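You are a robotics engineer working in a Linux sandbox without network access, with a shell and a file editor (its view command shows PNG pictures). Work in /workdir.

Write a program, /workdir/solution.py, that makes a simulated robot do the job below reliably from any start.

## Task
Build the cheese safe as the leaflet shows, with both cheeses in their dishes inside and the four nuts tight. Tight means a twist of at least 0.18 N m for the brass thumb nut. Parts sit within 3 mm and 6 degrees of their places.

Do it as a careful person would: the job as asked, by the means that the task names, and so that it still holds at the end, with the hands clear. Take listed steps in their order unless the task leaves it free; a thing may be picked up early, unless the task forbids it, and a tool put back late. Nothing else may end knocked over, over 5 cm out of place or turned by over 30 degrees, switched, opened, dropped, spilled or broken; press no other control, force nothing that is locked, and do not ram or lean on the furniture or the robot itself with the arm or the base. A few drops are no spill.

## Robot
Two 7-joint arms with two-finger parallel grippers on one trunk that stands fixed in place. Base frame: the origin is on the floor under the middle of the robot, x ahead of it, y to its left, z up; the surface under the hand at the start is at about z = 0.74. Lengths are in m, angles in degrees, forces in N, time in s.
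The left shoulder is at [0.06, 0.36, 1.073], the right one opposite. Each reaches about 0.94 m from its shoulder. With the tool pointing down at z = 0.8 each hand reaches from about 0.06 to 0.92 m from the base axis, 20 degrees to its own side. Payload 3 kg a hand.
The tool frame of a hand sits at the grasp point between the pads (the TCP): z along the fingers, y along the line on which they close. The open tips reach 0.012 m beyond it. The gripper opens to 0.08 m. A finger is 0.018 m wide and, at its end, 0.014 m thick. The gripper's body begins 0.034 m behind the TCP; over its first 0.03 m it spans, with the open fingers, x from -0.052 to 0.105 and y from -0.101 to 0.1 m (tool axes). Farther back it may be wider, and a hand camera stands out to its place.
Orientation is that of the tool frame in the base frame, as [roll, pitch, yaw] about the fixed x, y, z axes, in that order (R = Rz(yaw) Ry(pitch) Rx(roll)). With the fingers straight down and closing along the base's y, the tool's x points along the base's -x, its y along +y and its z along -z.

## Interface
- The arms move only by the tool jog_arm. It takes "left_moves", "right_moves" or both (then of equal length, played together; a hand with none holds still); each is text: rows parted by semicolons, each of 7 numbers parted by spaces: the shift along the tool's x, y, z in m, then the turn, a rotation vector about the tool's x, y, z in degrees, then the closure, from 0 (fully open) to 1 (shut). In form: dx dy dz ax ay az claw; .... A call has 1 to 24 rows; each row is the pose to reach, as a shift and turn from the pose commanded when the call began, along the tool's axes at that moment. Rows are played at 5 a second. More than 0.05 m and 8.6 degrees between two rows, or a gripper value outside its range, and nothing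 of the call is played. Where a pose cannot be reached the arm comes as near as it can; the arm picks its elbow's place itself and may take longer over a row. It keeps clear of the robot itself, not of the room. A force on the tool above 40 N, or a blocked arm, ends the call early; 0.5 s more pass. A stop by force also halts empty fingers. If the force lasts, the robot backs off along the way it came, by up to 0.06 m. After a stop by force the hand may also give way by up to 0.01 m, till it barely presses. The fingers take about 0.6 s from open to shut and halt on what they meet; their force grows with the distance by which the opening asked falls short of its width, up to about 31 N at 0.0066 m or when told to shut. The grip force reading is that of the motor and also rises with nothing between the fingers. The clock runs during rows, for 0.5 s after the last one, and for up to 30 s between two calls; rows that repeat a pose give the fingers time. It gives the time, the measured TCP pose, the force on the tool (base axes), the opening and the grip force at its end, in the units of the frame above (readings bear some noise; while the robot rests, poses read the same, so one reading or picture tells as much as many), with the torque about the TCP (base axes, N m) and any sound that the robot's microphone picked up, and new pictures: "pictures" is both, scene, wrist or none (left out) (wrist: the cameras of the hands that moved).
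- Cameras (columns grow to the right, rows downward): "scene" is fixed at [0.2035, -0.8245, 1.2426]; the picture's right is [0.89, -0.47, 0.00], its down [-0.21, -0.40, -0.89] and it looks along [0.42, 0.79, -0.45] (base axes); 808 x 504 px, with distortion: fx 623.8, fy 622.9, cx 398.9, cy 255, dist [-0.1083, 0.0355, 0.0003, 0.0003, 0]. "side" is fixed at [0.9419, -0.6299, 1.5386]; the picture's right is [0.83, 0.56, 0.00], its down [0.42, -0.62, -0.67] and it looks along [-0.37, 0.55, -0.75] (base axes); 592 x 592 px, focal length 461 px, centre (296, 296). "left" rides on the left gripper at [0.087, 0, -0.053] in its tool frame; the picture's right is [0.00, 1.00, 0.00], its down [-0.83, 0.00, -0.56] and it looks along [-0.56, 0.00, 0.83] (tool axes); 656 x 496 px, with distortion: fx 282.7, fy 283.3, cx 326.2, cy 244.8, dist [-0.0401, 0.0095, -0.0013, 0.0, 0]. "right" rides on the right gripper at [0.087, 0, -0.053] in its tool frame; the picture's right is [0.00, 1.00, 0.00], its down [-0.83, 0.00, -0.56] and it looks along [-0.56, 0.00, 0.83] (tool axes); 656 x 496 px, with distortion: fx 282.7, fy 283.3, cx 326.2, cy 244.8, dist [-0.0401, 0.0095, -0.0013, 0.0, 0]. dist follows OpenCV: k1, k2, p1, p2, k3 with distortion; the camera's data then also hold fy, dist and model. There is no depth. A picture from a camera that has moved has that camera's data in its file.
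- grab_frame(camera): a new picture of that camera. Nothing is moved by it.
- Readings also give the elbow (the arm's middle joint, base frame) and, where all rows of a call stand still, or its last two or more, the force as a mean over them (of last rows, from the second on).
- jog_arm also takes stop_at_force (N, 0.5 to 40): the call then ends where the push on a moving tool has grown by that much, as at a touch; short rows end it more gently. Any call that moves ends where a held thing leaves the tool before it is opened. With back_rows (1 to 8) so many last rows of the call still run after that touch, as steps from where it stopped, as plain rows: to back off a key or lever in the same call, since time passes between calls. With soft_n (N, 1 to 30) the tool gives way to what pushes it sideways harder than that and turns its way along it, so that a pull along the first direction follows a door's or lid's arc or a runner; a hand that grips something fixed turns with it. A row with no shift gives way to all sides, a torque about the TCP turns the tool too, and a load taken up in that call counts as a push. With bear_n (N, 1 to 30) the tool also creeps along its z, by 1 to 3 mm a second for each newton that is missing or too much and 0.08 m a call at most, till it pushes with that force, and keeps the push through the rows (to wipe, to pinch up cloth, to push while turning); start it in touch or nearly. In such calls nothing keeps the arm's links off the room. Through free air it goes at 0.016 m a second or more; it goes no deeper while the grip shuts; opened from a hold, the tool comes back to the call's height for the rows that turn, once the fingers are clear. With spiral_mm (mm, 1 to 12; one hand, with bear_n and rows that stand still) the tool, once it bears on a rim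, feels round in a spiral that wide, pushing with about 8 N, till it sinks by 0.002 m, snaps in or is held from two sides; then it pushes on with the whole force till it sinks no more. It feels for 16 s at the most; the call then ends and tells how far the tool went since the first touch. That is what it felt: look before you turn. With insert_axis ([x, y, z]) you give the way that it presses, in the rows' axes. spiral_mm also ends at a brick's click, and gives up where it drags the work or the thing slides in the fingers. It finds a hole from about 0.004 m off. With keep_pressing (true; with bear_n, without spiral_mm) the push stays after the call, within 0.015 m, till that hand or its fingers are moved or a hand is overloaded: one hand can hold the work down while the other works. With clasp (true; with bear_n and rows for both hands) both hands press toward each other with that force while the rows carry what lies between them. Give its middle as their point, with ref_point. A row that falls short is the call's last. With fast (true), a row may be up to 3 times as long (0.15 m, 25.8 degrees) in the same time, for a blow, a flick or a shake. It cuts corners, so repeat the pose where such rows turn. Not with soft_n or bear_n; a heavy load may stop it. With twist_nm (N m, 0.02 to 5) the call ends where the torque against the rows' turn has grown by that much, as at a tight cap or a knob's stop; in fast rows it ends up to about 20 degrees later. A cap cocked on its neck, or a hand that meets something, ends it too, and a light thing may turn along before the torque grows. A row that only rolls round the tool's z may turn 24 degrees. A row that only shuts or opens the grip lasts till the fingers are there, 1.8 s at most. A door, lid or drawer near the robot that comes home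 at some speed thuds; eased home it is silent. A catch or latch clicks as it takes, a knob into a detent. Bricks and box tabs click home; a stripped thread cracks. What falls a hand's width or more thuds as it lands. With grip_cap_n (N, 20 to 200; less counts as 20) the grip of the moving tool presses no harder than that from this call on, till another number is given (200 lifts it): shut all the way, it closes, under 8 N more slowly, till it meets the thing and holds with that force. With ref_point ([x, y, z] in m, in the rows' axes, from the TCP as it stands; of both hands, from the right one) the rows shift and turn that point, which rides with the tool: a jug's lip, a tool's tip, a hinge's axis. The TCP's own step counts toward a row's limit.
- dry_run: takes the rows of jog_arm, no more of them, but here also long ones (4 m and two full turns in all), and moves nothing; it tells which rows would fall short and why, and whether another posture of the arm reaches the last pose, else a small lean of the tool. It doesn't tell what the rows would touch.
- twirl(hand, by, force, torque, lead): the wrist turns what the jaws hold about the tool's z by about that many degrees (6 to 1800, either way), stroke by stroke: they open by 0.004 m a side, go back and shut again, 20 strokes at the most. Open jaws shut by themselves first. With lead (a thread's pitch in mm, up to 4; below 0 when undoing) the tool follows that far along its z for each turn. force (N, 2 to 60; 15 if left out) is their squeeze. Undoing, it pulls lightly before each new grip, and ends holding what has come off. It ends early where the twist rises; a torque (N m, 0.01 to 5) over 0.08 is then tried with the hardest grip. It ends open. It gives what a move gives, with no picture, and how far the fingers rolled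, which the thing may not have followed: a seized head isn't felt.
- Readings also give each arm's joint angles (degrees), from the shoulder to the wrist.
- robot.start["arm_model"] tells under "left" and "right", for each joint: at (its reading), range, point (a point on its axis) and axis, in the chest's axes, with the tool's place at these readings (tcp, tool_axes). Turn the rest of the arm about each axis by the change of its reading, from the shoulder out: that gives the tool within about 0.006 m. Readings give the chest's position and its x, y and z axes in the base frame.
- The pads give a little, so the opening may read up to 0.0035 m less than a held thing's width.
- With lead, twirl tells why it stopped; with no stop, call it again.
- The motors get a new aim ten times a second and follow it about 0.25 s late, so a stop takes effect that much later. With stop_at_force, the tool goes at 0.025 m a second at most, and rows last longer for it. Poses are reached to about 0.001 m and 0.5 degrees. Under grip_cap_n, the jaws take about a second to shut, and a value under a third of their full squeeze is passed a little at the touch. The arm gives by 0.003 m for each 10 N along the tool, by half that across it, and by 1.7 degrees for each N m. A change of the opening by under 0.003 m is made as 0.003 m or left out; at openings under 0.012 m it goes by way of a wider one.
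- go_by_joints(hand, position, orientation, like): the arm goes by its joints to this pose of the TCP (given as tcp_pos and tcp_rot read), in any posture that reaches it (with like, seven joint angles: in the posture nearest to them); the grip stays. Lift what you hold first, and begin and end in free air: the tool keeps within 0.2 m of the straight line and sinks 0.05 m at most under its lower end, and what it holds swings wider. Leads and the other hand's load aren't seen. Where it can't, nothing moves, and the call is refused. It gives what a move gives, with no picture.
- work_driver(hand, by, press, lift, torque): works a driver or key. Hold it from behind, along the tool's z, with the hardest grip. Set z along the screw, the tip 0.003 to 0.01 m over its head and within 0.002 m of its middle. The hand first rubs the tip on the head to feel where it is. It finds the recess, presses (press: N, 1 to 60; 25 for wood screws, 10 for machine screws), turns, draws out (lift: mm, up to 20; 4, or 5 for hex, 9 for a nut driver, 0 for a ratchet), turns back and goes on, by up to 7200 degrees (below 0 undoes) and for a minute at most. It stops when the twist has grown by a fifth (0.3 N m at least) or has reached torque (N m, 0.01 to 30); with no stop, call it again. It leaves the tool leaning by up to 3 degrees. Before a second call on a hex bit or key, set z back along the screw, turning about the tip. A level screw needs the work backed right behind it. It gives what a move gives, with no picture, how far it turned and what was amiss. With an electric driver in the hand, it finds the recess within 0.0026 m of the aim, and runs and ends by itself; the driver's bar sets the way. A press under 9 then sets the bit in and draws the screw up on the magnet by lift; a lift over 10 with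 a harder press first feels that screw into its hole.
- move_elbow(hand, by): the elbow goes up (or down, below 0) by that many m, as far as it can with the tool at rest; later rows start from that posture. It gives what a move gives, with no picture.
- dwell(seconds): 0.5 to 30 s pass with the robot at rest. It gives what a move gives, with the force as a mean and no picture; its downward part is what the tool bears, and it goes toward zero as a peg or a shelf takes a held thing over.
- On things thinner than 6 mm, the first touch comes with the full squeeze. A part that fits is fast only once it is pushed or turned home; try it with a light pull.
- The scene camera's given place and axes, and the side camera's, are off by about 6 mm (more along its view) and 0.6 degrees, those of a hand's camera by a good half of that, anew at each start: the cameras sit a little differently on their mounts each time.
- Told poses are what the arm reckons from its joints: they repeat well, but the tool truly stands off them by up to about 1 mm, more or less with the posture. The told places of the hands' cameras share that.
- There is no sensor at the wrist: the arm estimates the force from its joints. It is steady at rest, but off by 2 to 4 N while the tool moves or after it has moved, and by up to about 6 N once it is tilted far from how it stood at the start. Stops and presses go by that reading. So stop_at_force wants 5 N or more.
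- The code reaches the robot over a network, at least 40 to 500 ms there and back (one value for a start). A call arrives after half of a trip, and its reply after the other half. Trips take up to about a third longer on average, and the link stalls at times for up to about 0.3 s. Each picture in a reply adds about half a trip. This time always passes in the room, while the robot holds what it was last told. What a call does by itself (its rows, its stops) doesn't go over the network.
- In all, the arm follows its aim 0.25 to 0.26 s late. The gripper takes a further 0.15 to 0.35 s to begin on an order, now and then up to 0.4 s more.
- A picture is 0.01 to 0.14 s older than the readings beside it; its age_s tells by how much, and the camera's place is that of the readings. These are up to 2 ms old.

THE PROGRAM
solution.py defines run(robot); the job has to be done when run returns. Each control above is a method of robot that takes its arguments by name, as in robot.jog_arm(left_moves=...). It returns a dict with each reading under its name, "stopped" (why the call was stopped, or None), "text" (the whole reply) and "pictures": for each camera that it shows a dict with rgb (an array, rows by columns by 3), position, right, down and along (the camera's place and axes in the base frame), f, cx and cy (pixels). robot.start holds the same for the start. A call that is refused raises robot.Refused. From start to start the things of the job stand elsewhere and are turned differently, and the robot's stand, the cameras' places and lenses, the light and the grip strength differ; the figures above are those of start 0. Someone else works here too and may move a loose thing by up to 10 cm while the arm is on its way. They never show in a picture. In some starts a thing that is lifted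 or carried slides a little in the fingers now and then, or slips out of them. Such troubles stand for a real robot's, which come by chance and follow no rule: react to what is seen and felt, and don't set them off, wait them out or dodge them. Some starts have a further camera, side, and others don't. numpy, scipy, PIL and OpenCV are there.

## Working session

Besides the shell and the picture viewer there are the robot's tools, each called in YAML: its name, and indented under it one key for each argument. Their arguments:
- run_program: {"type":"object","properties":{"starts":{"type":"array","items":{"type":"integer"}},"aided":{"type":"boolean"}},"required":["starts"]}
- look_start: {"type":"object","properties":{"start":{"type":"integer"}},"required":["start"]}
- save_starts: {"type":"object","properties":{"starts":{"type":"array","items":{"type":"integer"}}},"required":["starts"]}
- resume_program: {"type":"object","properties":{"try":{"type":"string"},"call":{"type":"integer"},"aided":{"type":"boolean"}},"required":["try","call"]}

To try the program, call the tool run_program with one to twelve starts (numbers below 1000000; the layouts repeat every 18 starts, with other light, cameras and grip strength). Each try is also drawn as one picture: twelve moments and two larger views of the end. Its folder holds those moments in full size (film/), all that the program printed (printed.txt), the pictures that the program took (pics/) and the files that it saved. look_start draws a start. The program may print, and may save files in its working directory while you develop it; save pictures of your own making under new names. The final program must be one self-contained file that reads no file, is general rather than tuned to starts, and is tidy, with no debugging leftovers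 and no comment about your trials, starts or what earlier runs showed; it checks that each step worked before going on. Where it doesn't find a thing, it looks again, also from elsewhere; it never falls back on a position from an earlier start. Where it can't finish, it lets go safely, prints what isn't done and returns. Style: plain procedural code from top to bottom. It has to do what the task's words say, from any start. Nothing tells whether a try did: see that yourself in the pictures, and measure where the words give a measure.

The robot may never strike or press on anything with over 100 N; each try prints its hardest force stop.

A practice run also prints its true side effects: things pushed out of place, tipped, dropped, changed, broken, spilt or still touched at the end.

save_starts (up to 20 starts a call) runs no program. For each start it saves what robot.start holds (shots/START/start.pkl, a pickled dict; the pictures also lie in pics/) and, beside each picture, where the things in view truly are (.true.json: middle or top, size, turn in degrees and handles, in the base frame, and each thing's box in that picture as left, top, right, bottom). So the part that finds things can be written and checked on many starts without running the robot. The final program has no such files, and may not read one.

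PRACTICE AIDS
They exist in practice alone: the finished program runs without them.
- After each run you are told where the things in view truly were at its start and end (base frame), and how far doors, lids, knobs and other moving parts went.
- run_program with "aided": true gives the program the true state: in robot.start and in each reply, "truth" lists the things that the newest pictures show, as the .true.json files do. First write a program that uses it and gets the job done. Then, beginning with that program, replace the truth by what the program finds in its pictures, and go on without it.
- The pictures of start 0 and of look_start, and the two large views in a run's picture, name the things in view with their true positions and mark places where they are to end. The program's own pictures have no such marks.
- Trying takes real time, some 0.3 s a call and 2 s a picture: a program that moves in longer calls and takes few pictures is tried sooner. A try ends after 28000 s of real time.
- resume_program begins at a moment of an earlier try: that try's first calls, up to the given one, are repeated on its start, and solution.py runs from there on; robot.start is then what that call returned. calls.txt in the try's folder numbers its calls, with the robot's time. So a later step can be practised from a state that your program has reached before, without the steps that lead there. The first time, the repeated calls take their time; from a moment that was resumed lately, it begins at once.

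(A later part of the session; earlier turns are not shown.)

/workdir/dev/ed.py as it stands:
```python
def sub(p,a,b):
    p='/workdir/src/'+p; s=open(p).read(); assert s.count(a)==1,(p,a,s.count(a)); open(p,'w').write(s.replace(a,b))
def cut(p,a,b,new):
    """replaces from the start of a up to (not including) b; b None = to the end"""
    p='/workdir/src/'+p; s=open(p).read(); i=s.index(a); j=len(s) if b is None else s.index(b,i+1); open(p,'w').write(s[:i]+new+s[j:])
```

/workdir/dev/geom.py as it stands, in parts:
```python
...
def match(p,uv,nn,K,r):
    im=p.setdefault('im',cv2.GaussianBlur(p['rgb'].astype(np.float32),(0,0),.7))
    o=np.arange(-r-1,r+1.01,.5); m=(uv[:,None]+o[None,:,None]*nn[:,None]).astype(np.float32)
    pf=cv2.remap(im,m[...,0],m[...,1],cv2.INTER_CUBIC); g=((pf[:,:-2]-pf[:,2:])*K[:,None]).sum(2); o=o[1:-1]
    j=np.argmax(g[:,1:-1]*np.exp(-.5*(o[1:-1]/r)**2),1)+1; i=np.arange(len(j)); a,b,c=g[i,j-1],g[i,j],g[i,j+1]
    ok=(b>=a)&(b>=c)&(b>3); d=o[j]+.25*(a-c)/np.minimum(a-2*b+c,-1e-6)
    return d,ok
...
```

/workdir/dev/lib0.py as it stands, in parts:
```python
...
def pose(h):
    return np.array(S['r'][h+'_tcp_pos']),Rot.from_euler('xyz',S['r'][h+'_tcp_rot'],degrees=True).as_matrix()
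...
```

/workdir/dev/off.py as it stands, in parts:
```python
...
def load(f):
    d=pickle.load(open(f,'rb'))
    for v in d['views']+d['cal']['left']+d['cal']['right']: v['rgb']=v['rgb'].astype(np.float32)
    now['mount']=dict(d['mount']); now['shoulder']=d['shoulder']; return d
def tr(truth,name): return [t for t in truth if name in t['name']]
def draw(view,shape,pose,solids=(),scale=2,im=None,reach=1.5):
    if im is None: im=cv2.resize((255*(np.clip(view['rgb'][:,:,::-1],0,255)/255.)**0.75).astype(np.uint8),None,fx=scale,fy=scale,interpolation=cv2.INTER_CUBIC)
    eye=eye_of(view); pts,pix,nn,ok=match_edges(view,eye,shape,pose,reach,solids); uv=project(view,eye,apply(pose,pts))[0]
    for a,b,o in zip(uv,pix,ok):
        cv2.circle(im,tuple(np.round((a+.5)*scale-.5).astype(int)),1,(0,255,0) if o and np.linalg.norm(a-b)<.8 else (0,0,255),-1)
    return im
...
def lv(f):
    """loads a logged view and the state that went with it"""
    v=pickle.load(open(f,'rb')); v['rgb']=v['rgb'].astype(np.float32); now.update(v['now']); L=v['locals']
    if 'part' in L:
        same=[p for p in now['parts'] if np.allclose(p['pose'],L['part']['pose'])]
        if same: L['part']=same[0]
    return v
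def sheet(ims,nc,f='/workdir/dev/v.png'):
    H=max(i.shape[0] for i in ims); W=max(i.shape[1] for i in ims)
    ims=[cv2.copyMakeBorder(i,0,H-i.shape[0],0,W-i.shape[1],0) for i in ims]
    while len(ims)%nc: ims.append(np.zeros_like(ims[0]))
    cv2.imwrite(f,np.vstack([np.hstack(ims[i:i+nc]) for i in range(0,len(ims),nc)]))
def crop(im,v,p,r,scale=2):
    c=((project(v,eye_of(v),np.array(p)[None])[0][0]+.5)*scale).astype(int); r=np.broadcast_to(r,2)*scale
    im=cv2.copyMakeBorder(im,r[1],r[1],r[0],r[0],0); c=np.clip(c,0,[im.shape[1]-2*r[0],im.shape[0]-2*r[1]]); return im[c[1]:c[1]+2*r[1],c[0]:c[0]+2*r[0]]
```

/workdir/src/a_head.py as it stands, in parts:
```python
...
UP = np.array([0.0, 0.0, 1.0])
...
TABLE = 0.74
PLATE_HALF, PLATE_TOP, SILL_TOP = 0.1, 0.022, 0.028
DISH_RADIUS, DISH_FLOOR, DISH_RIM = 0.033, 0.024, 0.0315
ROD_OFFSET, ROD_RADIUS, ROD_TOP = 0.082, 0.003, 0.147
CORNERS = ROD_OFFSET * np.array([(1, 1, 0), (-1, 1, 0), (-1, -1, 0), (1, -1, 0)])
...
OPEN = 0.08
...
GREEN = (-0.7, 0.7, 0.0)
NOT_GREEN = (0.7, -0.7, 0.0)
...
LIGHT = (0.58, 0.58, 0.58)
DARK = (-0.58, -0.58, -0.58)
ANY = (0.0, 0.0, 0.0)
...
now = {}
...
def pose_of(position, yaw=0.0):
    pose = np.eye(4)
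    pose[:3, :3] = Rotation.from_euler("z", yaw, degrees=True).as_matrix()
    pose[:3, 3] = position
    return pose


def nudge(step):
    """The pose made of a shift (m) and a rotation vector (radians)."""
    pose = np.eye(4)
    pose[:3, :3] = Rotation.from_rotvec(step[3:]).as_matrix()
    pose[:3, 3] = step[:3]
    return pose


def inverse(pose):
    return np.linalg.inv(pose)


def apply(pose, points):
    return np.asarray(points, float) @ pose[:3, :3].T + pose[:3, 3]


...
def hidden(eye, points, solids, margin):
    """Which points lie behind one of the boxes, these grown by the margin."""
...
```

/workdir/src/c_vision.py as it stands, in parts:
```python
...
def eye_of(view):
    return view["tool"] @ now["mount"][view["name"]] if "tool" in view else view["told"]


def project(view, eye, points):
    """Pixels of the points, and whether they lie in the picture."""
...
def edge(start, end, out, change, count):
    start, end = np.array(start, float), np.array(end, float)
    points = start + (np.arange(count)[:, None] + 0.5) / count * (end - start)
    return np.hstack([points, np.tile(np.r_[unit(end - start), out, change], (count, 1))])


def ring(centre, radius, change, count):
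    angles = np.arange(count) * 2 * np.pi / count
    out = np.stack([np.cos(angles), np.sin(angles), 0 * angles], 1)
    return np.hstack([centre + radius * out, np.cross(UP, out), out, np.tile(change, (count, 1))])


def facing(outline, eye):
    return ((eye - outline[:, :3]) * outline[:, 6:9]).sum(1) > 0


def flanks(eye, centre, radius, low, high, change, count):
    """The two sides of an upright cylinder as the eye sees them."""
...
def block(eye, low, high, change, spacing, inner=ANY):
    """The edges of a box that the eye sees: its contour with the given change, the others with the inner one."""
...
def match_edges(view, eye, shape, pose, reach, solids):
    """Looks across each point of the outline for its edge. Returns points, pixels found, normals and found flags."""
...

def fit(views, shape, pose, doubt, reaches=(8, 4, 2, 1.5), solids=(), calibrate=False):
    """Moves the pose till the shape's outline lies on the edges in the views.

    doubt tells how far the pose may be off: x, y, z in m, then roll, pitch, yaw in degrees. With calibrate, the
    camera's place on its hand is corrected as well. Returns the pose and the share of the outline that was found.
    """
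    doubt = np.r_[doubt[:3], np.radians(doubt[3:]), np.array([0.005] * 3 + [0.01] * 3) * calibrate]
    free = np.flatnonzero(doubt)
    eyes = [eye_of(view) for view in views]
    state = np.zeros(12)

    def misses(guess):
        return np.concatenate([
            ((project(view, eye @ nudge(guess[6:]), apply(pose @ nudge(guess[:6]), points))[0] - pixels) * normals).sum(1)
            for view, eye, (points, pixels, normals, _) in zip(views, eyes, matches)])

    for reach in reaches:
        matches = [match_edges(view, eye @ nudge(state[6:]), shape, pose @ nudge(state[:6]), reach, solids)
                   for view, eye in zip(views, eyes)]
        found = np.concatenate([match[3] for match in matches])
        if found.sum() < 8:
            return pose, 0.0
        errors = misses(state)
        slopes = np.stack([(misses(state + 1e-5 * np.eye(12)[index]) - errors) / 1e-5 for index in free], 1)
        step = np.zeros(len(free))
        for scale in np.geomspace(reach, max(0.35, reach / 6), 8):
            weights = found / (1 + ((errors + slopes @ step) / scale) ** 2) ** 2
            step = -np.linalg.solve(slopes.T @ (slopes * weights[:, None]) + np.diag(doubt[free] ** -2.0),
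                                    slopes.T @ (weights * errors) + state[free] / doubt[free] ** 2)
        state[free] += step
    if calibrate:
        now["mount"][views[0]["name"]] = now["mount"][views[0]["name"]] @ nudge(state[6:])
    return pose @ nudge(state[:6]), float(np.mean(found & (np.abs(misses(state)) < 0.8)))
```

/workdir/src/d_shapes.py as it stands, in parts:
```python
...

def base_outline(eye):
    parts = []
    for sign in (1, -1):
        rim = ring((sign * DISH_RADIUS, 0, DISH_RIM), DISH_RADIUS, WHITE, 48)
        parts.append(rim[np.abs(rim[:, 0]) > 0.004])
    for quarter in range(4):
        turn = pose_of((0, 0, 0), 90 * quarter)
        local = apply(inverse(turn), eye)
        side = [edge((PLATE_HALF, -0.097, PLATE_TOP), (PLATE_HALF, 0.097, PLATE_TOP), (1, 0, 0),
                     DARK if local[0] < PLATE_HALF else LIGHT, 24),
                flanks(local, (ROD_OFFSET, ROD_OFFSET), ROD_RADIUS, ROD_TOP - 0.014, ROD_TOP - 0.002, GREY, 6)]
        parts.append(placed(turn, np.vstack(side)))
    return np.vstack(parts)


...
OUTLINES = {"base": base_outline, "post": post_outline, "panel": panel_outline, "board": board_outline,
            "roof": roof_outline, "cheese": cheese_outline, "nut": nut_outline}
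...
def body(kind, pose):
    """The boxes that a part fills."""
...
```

```bash
cd /workdir && cat > /tmp/p.py <<'E'
exec(open('/workdir/dev/ed.py').read())
sub('a_head.py','PLATE_HALF, PLATE_TOP, SILL_TOP = 0.1, 0.022, 0.028','PLATE_HALF, PLATE_EDGE, PLATE_TOP, SILL_TOP = 0.1, 0.0203, 0.022, 0.028')
sub('a_head.py','0.033, 0.024, 0.0315','0.033, 0.024, 0.03')
sub('d_shapes.py','edge((PLATE_HALF, -0.097, PLATE_TOP), (PLATE_HALF, 0.097, PLATE_TOP)','edge((PLATE_HALF, -0.097, PLATE_EDGE), (PLATE_HALF, 0.097, PLATE_EDGE)')
sub('d_shapes.py','def base_outline(eye):','''def fingers_outline(eye):
    """The dark ends of the open fingers, in the tool's frame."""
    parts = []
    for sign in (1, -1):
        inner, outer = sign * (OPEN / 2 + 0.003), sign * (OPEN / 2 + 0.009)
        parts += [edge((0.009, inner, 0.0096), (0.009, outer, 0.0096), UP, DARK, 12),
                  edge((0.009, outer, 0.008), (0.009, outer, -0.005), (0, sign, 0), DARK, 12)]
    return np.vstack(parts)


def base_outline(eye):''')
cut('c_vision.py','def fit(views',None,'''def fit(views, shape, pose, doubt, reaches=(8, 4, 2, 1.5), solids=(), calibrate=False):
    """Moves the pose till the shape's outline lies on the edges in the views.

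    doubt tells how far the pose may be off: x, y, z in m, then roll, pitch, yaw in degrees. With calibrate, the
    camera's place on its hand is corrected as well, by the shape and by the fingers. Returns the pose and the share of
    the outline that was found.
    """
    doubt = np.r_[doubt[:3], np.radians(doubt[3:]), np.array([0.005] * 3 + [0.01] * 3) * calibrate]
    free = np.flatnonzero(doubt)
    state = np.zeros(12)

    def sights(guess):
        """For each outline in each view: the view, the camera's pose, the shape and the shape's pose."""
        eyes = [eye_of(view) @ nudge(guess[6:]) for view in views]
        return ([(view, eye, shape, pose @ nudge(guess[:6])) for view, eye in zip(views, eyes)]
                + [(dict(view, solids=[]), eye, fingers_outline, view["tool"])
                   for view, eye in zip(views, eyes) if calibrate and reach < 6])

    def misses(guess):
        return np.concatenate([((project(view, eye, apply(place, points))[0] - pixels) * normals).sum(1)
                               for (view, eye, _, place), (points, pixels, normals, _) in zip(sights(guess), matches)])

    for reach in reaches:
        matches = [match_edges(*sight, reach, solids) for sight in sights(state)]
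        found = np.concatenate([match[3] for match in matches])
        if found.sum() < 8:
            return pose, 0.0
        errors = misses(state)
        slopes = np.stack([(misses(state + 1e-5 * np.eye(12)[index]) - errors) / 1e-5 for index in free], 1)
        step = np.zeros(len(free))
        for scale in np.geomspace(reach, max(0.35, reach / 6), 8):
            weights = found / (1 + ((errors + slopes @ step) / scale) ** 2) ** 2
            step = -np.linalg.solve(slopes.T @ (slopes * weights[:, None]) + np.diag(doubt[free] ** -2.0),
                                    slopes.T @ (weights * errors) + state[free] / doubt[free] ** 2)
        state[free] += step
    share = float(np.mean(found & (np.abs(misses(state)) < 0.8)))
    if calibrate:
        now["mount"][views[0]["name"]] = now["mount"][views[0]["name"]] @ nudge(state[6:])
    return pose @ nudge(state[:6]), share


''')
E
python3 /tmp/p.py; cat > dev/x17.py <<'E'
exec(open('/workdir/dev/off.py').read())
M=pickle.load(open('/tmp/M.pkl','rb')); np.set_printoptions(precision=2); N={}
for (r,h),m in M.items():
    V=[v for v in map(lv,sorted(glob.glob('/workdir/runs/%s/v*.pkl'%r))[:12]) if v['caller']=='calibrate' and v['name']==h]
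    now['mount'][h]=inverse(V[0]['tool'])@V[0]['told']; t=tr(V[0]['truth'],'safe base')[0]
    p,q=fit(V,base_outline,V[0]['now']['base'],(.01,.01,float(sys.argv[1]),0,0,3),(12,8,5,4,3,2,1.5),calibrate=True); n=now['mount'][h]; N[r,h]=n
    print(r,h,'%.2f'%q,'vs bundle',(n-m)[:3,3]*1e3,Rotation.from_matrix(m[:3,:3].T@n[:3,:3]).as_rotvec(degrees=True),'base err',(p[:3,3]-[*t['centre'][:2],TABLE])*1e3)
pickle.dump(N,open('/tmp/N.pkl','wb'))
E
python3 dev/x17.py 0.003; python3 dev/x17.py 0
```

```text
015_start0 left 0.91 vs bundle [-0.03 -0.24 -0.15] [ 0.07  0.11 -0.05] base err [-0.2  -0.32 -0.49]
015_start0 right 0.91 vs bundle [-0.68 -0.46 -0.38] [-0.05 -0.08  0.03] base err [-0.06  0.72  0.28]
015_start1 left 0.91 vs bundle [ 0.02 -0.34 -0.74] [ 0.    0.17 -0.27] base err [0.69 0.05 0.29]
015_start1 right 0.87 vs bundle [ 0.21 -2.43 -1.04] [ 0.13  0.58 -0.67] base err [ 1.38 -1.1  -0.28]
015_start10 left 0.89 vs bundle [-0.3   0.2  -0.11] [ 0.04 -0.05  0.14] base err [ 0.43 -0.75 -0.16]
015_start10 right 0.97 vs bundle [-0.2  -0.62  0.06] [-0.01  0.01 -0.02] base err [ 0.84 -0.58 -0.37]
015_start3 left 0.88 vs bundle [-0.13 -0.21  0.01] [ 0.03  0.07 -0.08] base err [-0.56  0.06 -0.58]
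015_start3 right 0.88 vs bundle [0.36 0.01 0.1 ] [ 0.08  0.11 -0.07] base err [-0.57  0.21 -0.78]
015_start0 left 0.91 vs bundle [ 0.06 -0.18 -0.2 ] [ 0.03  0.09 -0.03] base err [-0.19 -0.31  0.  ]
015_start0 right 0.90 vs bundle [-0.74 -0.52 -0.37] [-0.03 -0.06  0.01] base err [-0.07  0.68  0.  ]
015_start1 left 0.91 vs bundle [-0.04 -0.21 -0.68] [ 0.03  0.13 -0.21] base err [0.72 0.07 0.  ]
015_start1 right 0.88 vs bundle [ 0.4  -0.87 -0.45] [ 0.05  0.08 -0.  ] base err [ 1.32 -1.02  0.  ]
015_start10 left 0.89 vs bundle [-0.27  0.2  -0.11] [ 0.02 -0.06  0.14] base err [ 0.44 -0.73  0.  ]
015_start10 right 0.97 vs bundle [-0.13 -0.66  0.02] [-0.04  0.02 -0.04] base err [ 0.85 -0.56  0.  ]
015_start3 left 0.89 vs bundle [ 0.16 -0.47 -0.07] [-0.05  0.14 -0.12] base err [-0.51  0.06  0.  ]
015_start3 right 0.87 vs bundle [0.53 0.06 0.17] [-0.02  0.08 -0.07] base err [-0.48  0.41  0.  ]
```

```bash
cd /workdir && cat > dev/x18.py <<'E'
exec(open('/workdir/dev/off.py').read())
N=pickle.load(open('/tmp/N.pkl','rb')); ims=[]
for r,h in (('015_start1','right'),('015_start1','left')):
    V=[v for v in map(lv,sorted(glob.glob('/workdir/runs/%s/v*.pkl'%r))[:12]) if v['caller']=='calibrate' and v['name']==h]
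    now['mount'][h]=N[r,h]
    for v in V:
        v['solids']=[]; im=draw(v,fingers_outline,v['tool'],(),3)
        for s in(-1,1): ims.append(crop(im,v,apply(v['tool'],(0,s*.046,.003)),(40,40),3))
sheet(ims,6)
E
python3 dev/x18.py
```

```text
(no output)
```

View /workdir/dev/v.png

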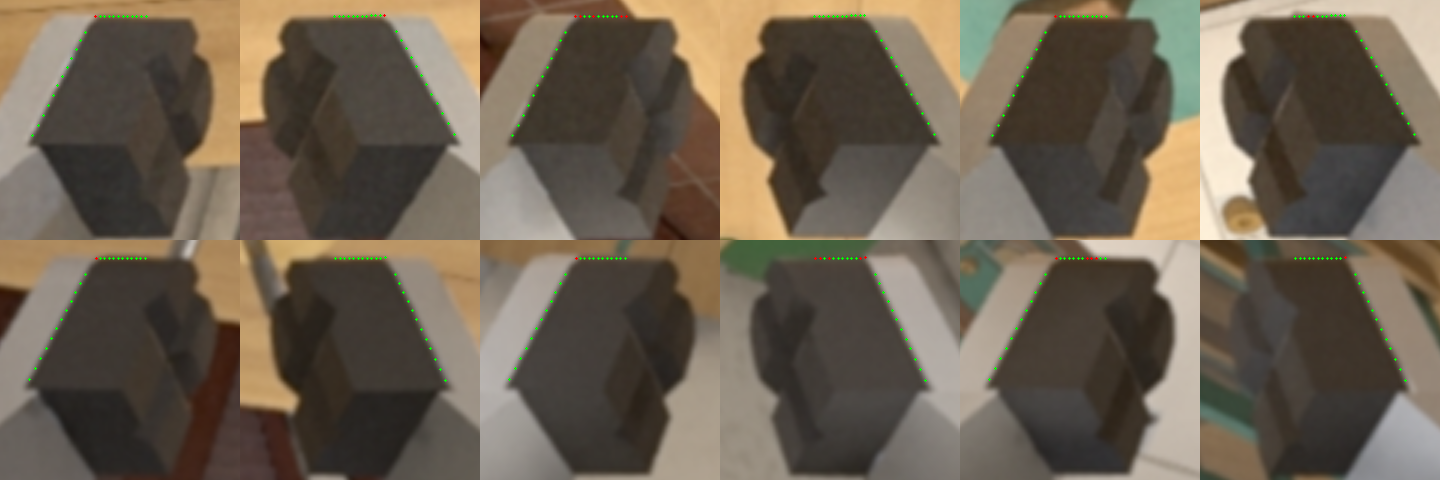

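```bash
cd /workdir && python3 dev/x17.py 0 >/dev/null; cat > dev/x19.py <<'E'
exec(open('/workdir/dev/off.py').read())
N=pickle.load(open('/tmp/N.pkl','rb')); np.set_printoptions(precision=2)
kind=sys.argv[1]; NAME={'cheese':'cured','nut':'nut','roof':'roof'}[kind]; V=[]
for f in sorted(glob.glob('/workdir/runs/015*/v*.pkl')):
    v=lv(f); L=v['locals']; r=f.split('/')[-2]
    if L.get('kind')!=kind and not(kind=='roof' and L.get('kind')=='nut' and v['caller']!='take'): continue
    if v['caller'] not in('take','put','sits') or not tr(v['truth'],NAME): continue
    if kind!='roof' and v['caller']=='sits': continue
    now['mount'][v['name']]=N[r,v['name']]
    p0=L['part']['pose'] if v['caller']=='take' else v['tool']
    t=min(tr(v['truth'],NAME),key=lambda t:np.linalg.norm(np.array(t['centre'])-p0[:3,3]))
    if np.linalg.norm(np.array(t['centre'])-v['tool'][:3,3])>(.25 if kind=='roof' else .1) or t['tilt']>1: continue
    v['told']=eye_of(v); v['T']=v.pop('tool'); v.pop('now'); v['tag']=r[4:]+':%d'%v['call']
    V.append((v,pose_of(np.array(t['centre'])+{'cheese':.019,'nut':.008,'roof':-.008}[kind]*UP,t['yaw'])))
V=V[::max(1,len(V)//22)]
def cheese(rt,c,R,cb,rb):
    prof=np.array([(0,0),(rt,0),(R,-c),(R,cb-.038),(rb,-.038),(0,-.038)])
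    def shape(eye):
        out=[]
        for i in range(1,5):
            o=ring((0,0,prof[i,1]),prof[i,0],ANY,60); seen=[]
            for a,b in ((i-1,i),(i,i+1)):
                d=prof[b]-prof[a]; n=-d[1]*o[:,6:9]+d[0]*UP
                seen.append(((eye-o[:,:3])*n).sum(1)>0)
            out.append(o[(seen[0]!=seen[1])|(i==1)])
        return np.vstack(out+[flanks(eye,(0,0),R,cb-.038,-c,ANY,6)])
    return shape
def nut(R,k,rh,dh):
    def shape(eye):
        foot=ring((0,0,-k),R,ANY,32)
        return np.vstack([ring((0,0,0),R,ANY,40),foot[facing(foot,eye)],ring((0,0,-dh),rh,DARK,16),flanks(eye,(0,0),R,-k,0,ANY,6)])
    return shape
def roof(h,t,rh,hx,hy,hz,top):
    def shape(eye):
        parts=[block(eye,(-h,-h,-t),(h,h,top),GREEN,.006,LIGHT)]
        o=np.vstack(parts+[ring(c+top*UP,rh,DARK,10) for c in CORNERS]); half=np.array([hx,hy,0])
        handle=block(eye,-half,half+hz*UP,NOT_GREEN,.003)
        return np.vstack([o[~hidden(eye,o[:,:3],body('roof',np.eye(4))[1:],.001)],handle[handle[:,9:].any(1)]])
    return shape
def ev(shape,show=False):
    S=[];E=[]
    for v,p in V:
        q,s=fit([v],shape,p,(.002,.002,.0005,0,0,1*(kind=='roof')),(4,2,1.5)); S.append(s); E.append(v['T'][:3,:3].T@(q-p)[:3,3]*1e3)
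        if show: print(v['tag'],v['caller'],'%.2f'%s,E[-1])
    return round(np.mean(S),3),np.mean(E,0),np.std(E,0)
print('old',len(V),ev(OUTLINES[kind]))
mk=globals()[kind]
best,st={'cheese':([24.25,4.5,27.5,4,24.5],[.5,1,.25,1,.5]),'nut':([13.3,12,3.2,.7],[.15,.5,.2,.4]),'roof':([103,10,4,33.5,7.7,26,0],[.4,.6,.3,.6,.4,.6,.5])}[kind]; best=np.array(best,float)
bs=ev(mk(*best/1e3))
for it in range(3):
  for i in range(len(best)):
    for d in (st[i]*k/(1+it//2) for k in (1,-1)):
        while True:
            c=best.copy(); c[i]+=d; s=ev(mk(*c/1e3))
            if s[0]>bs[0]: best,bs=c,s
            else: break
  print(best,bs)
ev(mk(*best/1e3),len(sys.argv)>2)
E
python3 dev/x19.py cheese; python3 dev/x19.py nut 1; python3 dev/x19.py roof 1
```

```text
old 18 (np.float64(0.748), array([-0.89, -0.05,  0.16]), array([0.47, 0.37, 0.34]))
[24.25  4.5  27.5   4.   25.  ] (np.float64(0.816), array([-1.69, -0.08,  0.92]), array([0.52, 0.37, 0.31]))
[24.25  4.5  27.5   4.   25.  ] (np.float64(0.816), array([-1.69, -0.08,  0.92]), array([0.52, 0.37, 0.31]))
[24.25  4.5  27.38  4.   25.  ] (np.float64(0.826), array([-1.59, -0.09,  0.86]), array([0.54, 0.37, 0.32]))
old 20 (np.float64(0.679), array([-0.83, -0.01,  0.09]), array([0.8 , 0.46, 0.11]))
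[13.15 11.    3.4   0.7 ] (np.float64(0.862), array([-0.76, -0.08,  0.05]), array([0.64, 0.48, 0.19]))
[13.15 11.    3.4   0.7 ] (np.float64(0.862), array([-0.76, -0.08,  0.05]), array([0.64, 0.48, 0.19]))
[13.15 11.    3.3   0.7 ] (np.float64(0.863), array([-0.75, -0.07,  0.05]), array([0.64, 0.48, 0.19]))
start0:255 take 0.89 [-1.13 -0.22 -0.03]
start0:262 put 0.98 [-0.4   0.01  0.07]
start0:267 put 0.93 [-0.96 -0.33  0.11]
start0:286 take 0.93 [-1.42 -0.27 -0.02]
start0:293 put 0.89 [-2.01 -0.14 -0.3 ]
start0:312 take 0.93 [-0.13 -0.43  0.17]
start0:319 put 0.71 [ 0.73 -0.39  0.69]
start0:324 put 0.73 [-1.01  0.33  0.15]
start0:345 take 0.93 [-1.12  0.85  0.17]
start0:352 put 0.76 [-1.73  0.42 -0.06]
start0:357 put 0.73 [-1.06 -0.19  0.19]
start1:26 take 0.93 [-0.3  -0.16 -0.02]
start1:239 take 0.89 [-0.71 -0.68 -0.  ]
start1:246 put 0.91 [ 0.41 -1.51 -0.02]
start1:269 take 0.88 [-0.65  0.22 -0.03]
start1:276 put 0.87 [-0.64 -0.03  0.16]
start1:293 take 0.93 [-0.98  0.33 -0.01]
start1:300 put 0.82 [-1.21  0.32 -0.16]
start1:317 take 0.81 [-0.38  0.33 -0.02]
start1:324 put 0.82 [-0.38  0.07 -0.05]
old 23 (np.float64(0.748), array([-0.54, -0.19,  0.41]), array([0.71, 0.56, 0.25]))
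[103.   10.    4.3  33.5   7.7  24.8   0. ] (np.float64(0.788), array([-0.53, -0.19,  0.4 ]), array([0.72, 0.55, 0.27]))
[103.   10.    4.3  33.5   7.7  24.8   0. ] (np.float64(0.788), array([-0.53, -0.19,  0.4 ]), array([0.72, 0.55, 0.27]))
[103.   10.    4.3  33.5   7.7  24.5   0. ] (np.float64(0.79), array([-0.53, -0.19,  0.4 ]), array([0.72, 0.55, 0.28]))
start0:216 take 0.94 [-1.26 -0.81  0.01]
start0:232 take 0.95 [-1.21 -0.73  0.11]
start0:247 put 0.63 [-1.58 -0.43  0.3 ]
start0:262 put 0.81 [-1.23 -0.01  0.19]
start0:275 sits 0.79 [-1.59 -0.89  0.18]
start0:293 put 0.84 [-1.34 -0.38  0.24]
start0:308 sits 0.77 [-1.35 -0.21  0.2 ]
start0:324 put 0.71 [-0.39 -0.13  0.9 ]
start0:341 sits 0.82 [-0.21 -0.28  0.76]
start0:357 put 0.76 [-0.85  0.26  0.61]
start0:374 sits 0.76 [-1.31 -0.02  0.36]
start1:230 put 0.51 [ 0.1   0.02 -0.27]
start1:246 put 0.80 [ 0.63 -1.69  0.65]
start1:257 sits 0.78 [ 0.6  -0.83  0.84]
start1:276 put 0.75 [-0.39  0.56  0.27]
start1:291 sits 0.69 [-0.29 -0.01  0.71]
start1:306 sits 0.67 [-0.97 -0.55  0.54]
start1:324 put 0.67 [-0.05 -0.37  0.68]
start1:340 sits 0.73 [-0.51  0.26  0.24]
start3:235 take 0.96 [0.14 0.45 0.38]
start3:251 take 0.96 [0.14 0.34 0.36]
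start3:267 take 0.95 [0.24 0.39 0.44]
start3:283 take 0.92 [0.49 0.65 0.59]
```

```bash
cd /workdir && sed -e 's/def cheese(rt,c,R,cb,rb):/def cheese(rt,c,R,cb,rb,zt,zb):/; s/prof=np.array(\[(0,0),(rt,0),(R,-c),(R,cb-.038),(rb,-.038),(0,-.038)\])/prof=np.array([(0,zt),(rt,zt),(R,-c),(R,cb-.038),(rb,zb-.038),(0,zb-.038)])/; s/(\[24.25,4.5,27.5,4,24.5\],\[.5,1,.25,1,.5\])/([24.25,3,27.4,5.5,24.5,1.5,1.5],[.4,.7,.2,.7,.5,.5,.5])/; s/return round(np.mean(S),3),/return round(np.mean(S)-.02*np.linalg.norm(np.mean(E,0)+[.6,0,0]),3),/' dev/x19.py > dev/x19b.py; python3 dev/x19b.py cheese 1
```

```text
old 18 (np.float64(0.741), array([-0.89, -0.05,  0.16]), array([0.47, 0.37, 0.34]))
[24.65  5.8  27.    4.8  25.    1.5   1.5 ] (np.float64(0.506), array([-0.02, -0.01,  0.17]), array([0.75, 0.4 , 0.24]))
[24.65  5.1  27.    4.8  25.    1.5   1.5 ] (np.float64(0.513), array([ 0.01, -0.03,  0.14]), array([0.76, 0.38, 0.2 ]))
[24.65  5.1  27.    4.8  25.    1.5   1.5 ] (np.float64(0.513), array([ 0.01, -0.03,  0.14]), array([0.76, 0.38, 0.2 ]))
start0:46 take 0.57 [-0.73 -0.31 -0.04]
start0:53 put 0.56 [-1.32  0.38  0.58]
start0:61 take 0.64 [-0.92 -0.47 -0.11]
start0:68 put 0.54 [-0.88  0.15  0.18]
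start1:48 take 0.46 [ 1.44 -0.24  0.41]
start1:55 put 0.43 [-0.85 -0.01  0.24]
start1:63 take 0.50 [1.4  0.74 0.32]
start1:69 take 0.48 [0.06 0.34 0.08]
start1:77 put 0.43 [ 0.9   0.34 -0.19]
start10:36 take 0.56 [-0.06 -0.26 -0.04]
start10:43 put 0.49 [0.6  0.37 0.02]
start10:51 take 0.56 [ 0.17 -0.57  0.01]
start10:58 put 0.53 [ 0.01 -0.36  0.2 ]
start3:25 take 0.59 [-0.3  -0.01  0.02]
start3:57 take 0.61 [ 0.65 -0.75 -0.01]
start3:64 put 0.45 [-0.19  0.13  0.42]
start3:73 take 0.59 [ 0.08 -0.28  0.09]
start3:80 put 0.46 [0.12 0.19 0.33]
```

```bash
cd /workdir && sed -i 's/\[24.25,3,27.4,5.5,24.5,1.5,1.5\]/[23.95,4.6,27.1,4.2,24.6,-.25,.25]/' dev/x19b.py; python3 dev/x19b.py cheese 1 | head -12
```

```text
old 18 (np.float64(0.741), array([-0.89, -0.05,  0.16]), array([0.47, 0.37, 0.34]))
[23.95  4.6  27.1   4.2  24.6  -0.25  0.25] (np.float64(0.838), array([-0.86, -0.08,  0.19]), array([0.46, 0.38, 0.33]))
[23.95  4.6  27.1   4.2  24.6  -0.25  0.25] (np.float64(0.838), array([-0.86, -0.08,  0.19]), array([0.46, 0.38, 0.33]))
[23.75  4.95 27.1   4.2  24.6  -0.25  0.25] (np.float64(0.853), array([-0.59, -0.05, -0.06]), array([0.44, 0.38, 0.36]))
start0:46 take 0.81 [-0.89 -0.18 -0.42]
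start0:53 put 0.96 [-1.36  0.41 -0.32]
start0:61 take 0.86 [-1.11 -0.4  -0.37]
start0:68 put 0.93 [-1.02  0.26 -0.53]
start1:48 take 0.79 [-0.8  -0.08 -0.29]
start1:55 put 0.70 [-1.37  0.04  0.14]
start1:63 take 0.78 [-0.84  0.74 -0.31]
start1:69 take 0.85 [-0.5   0.36 -0.12]
```

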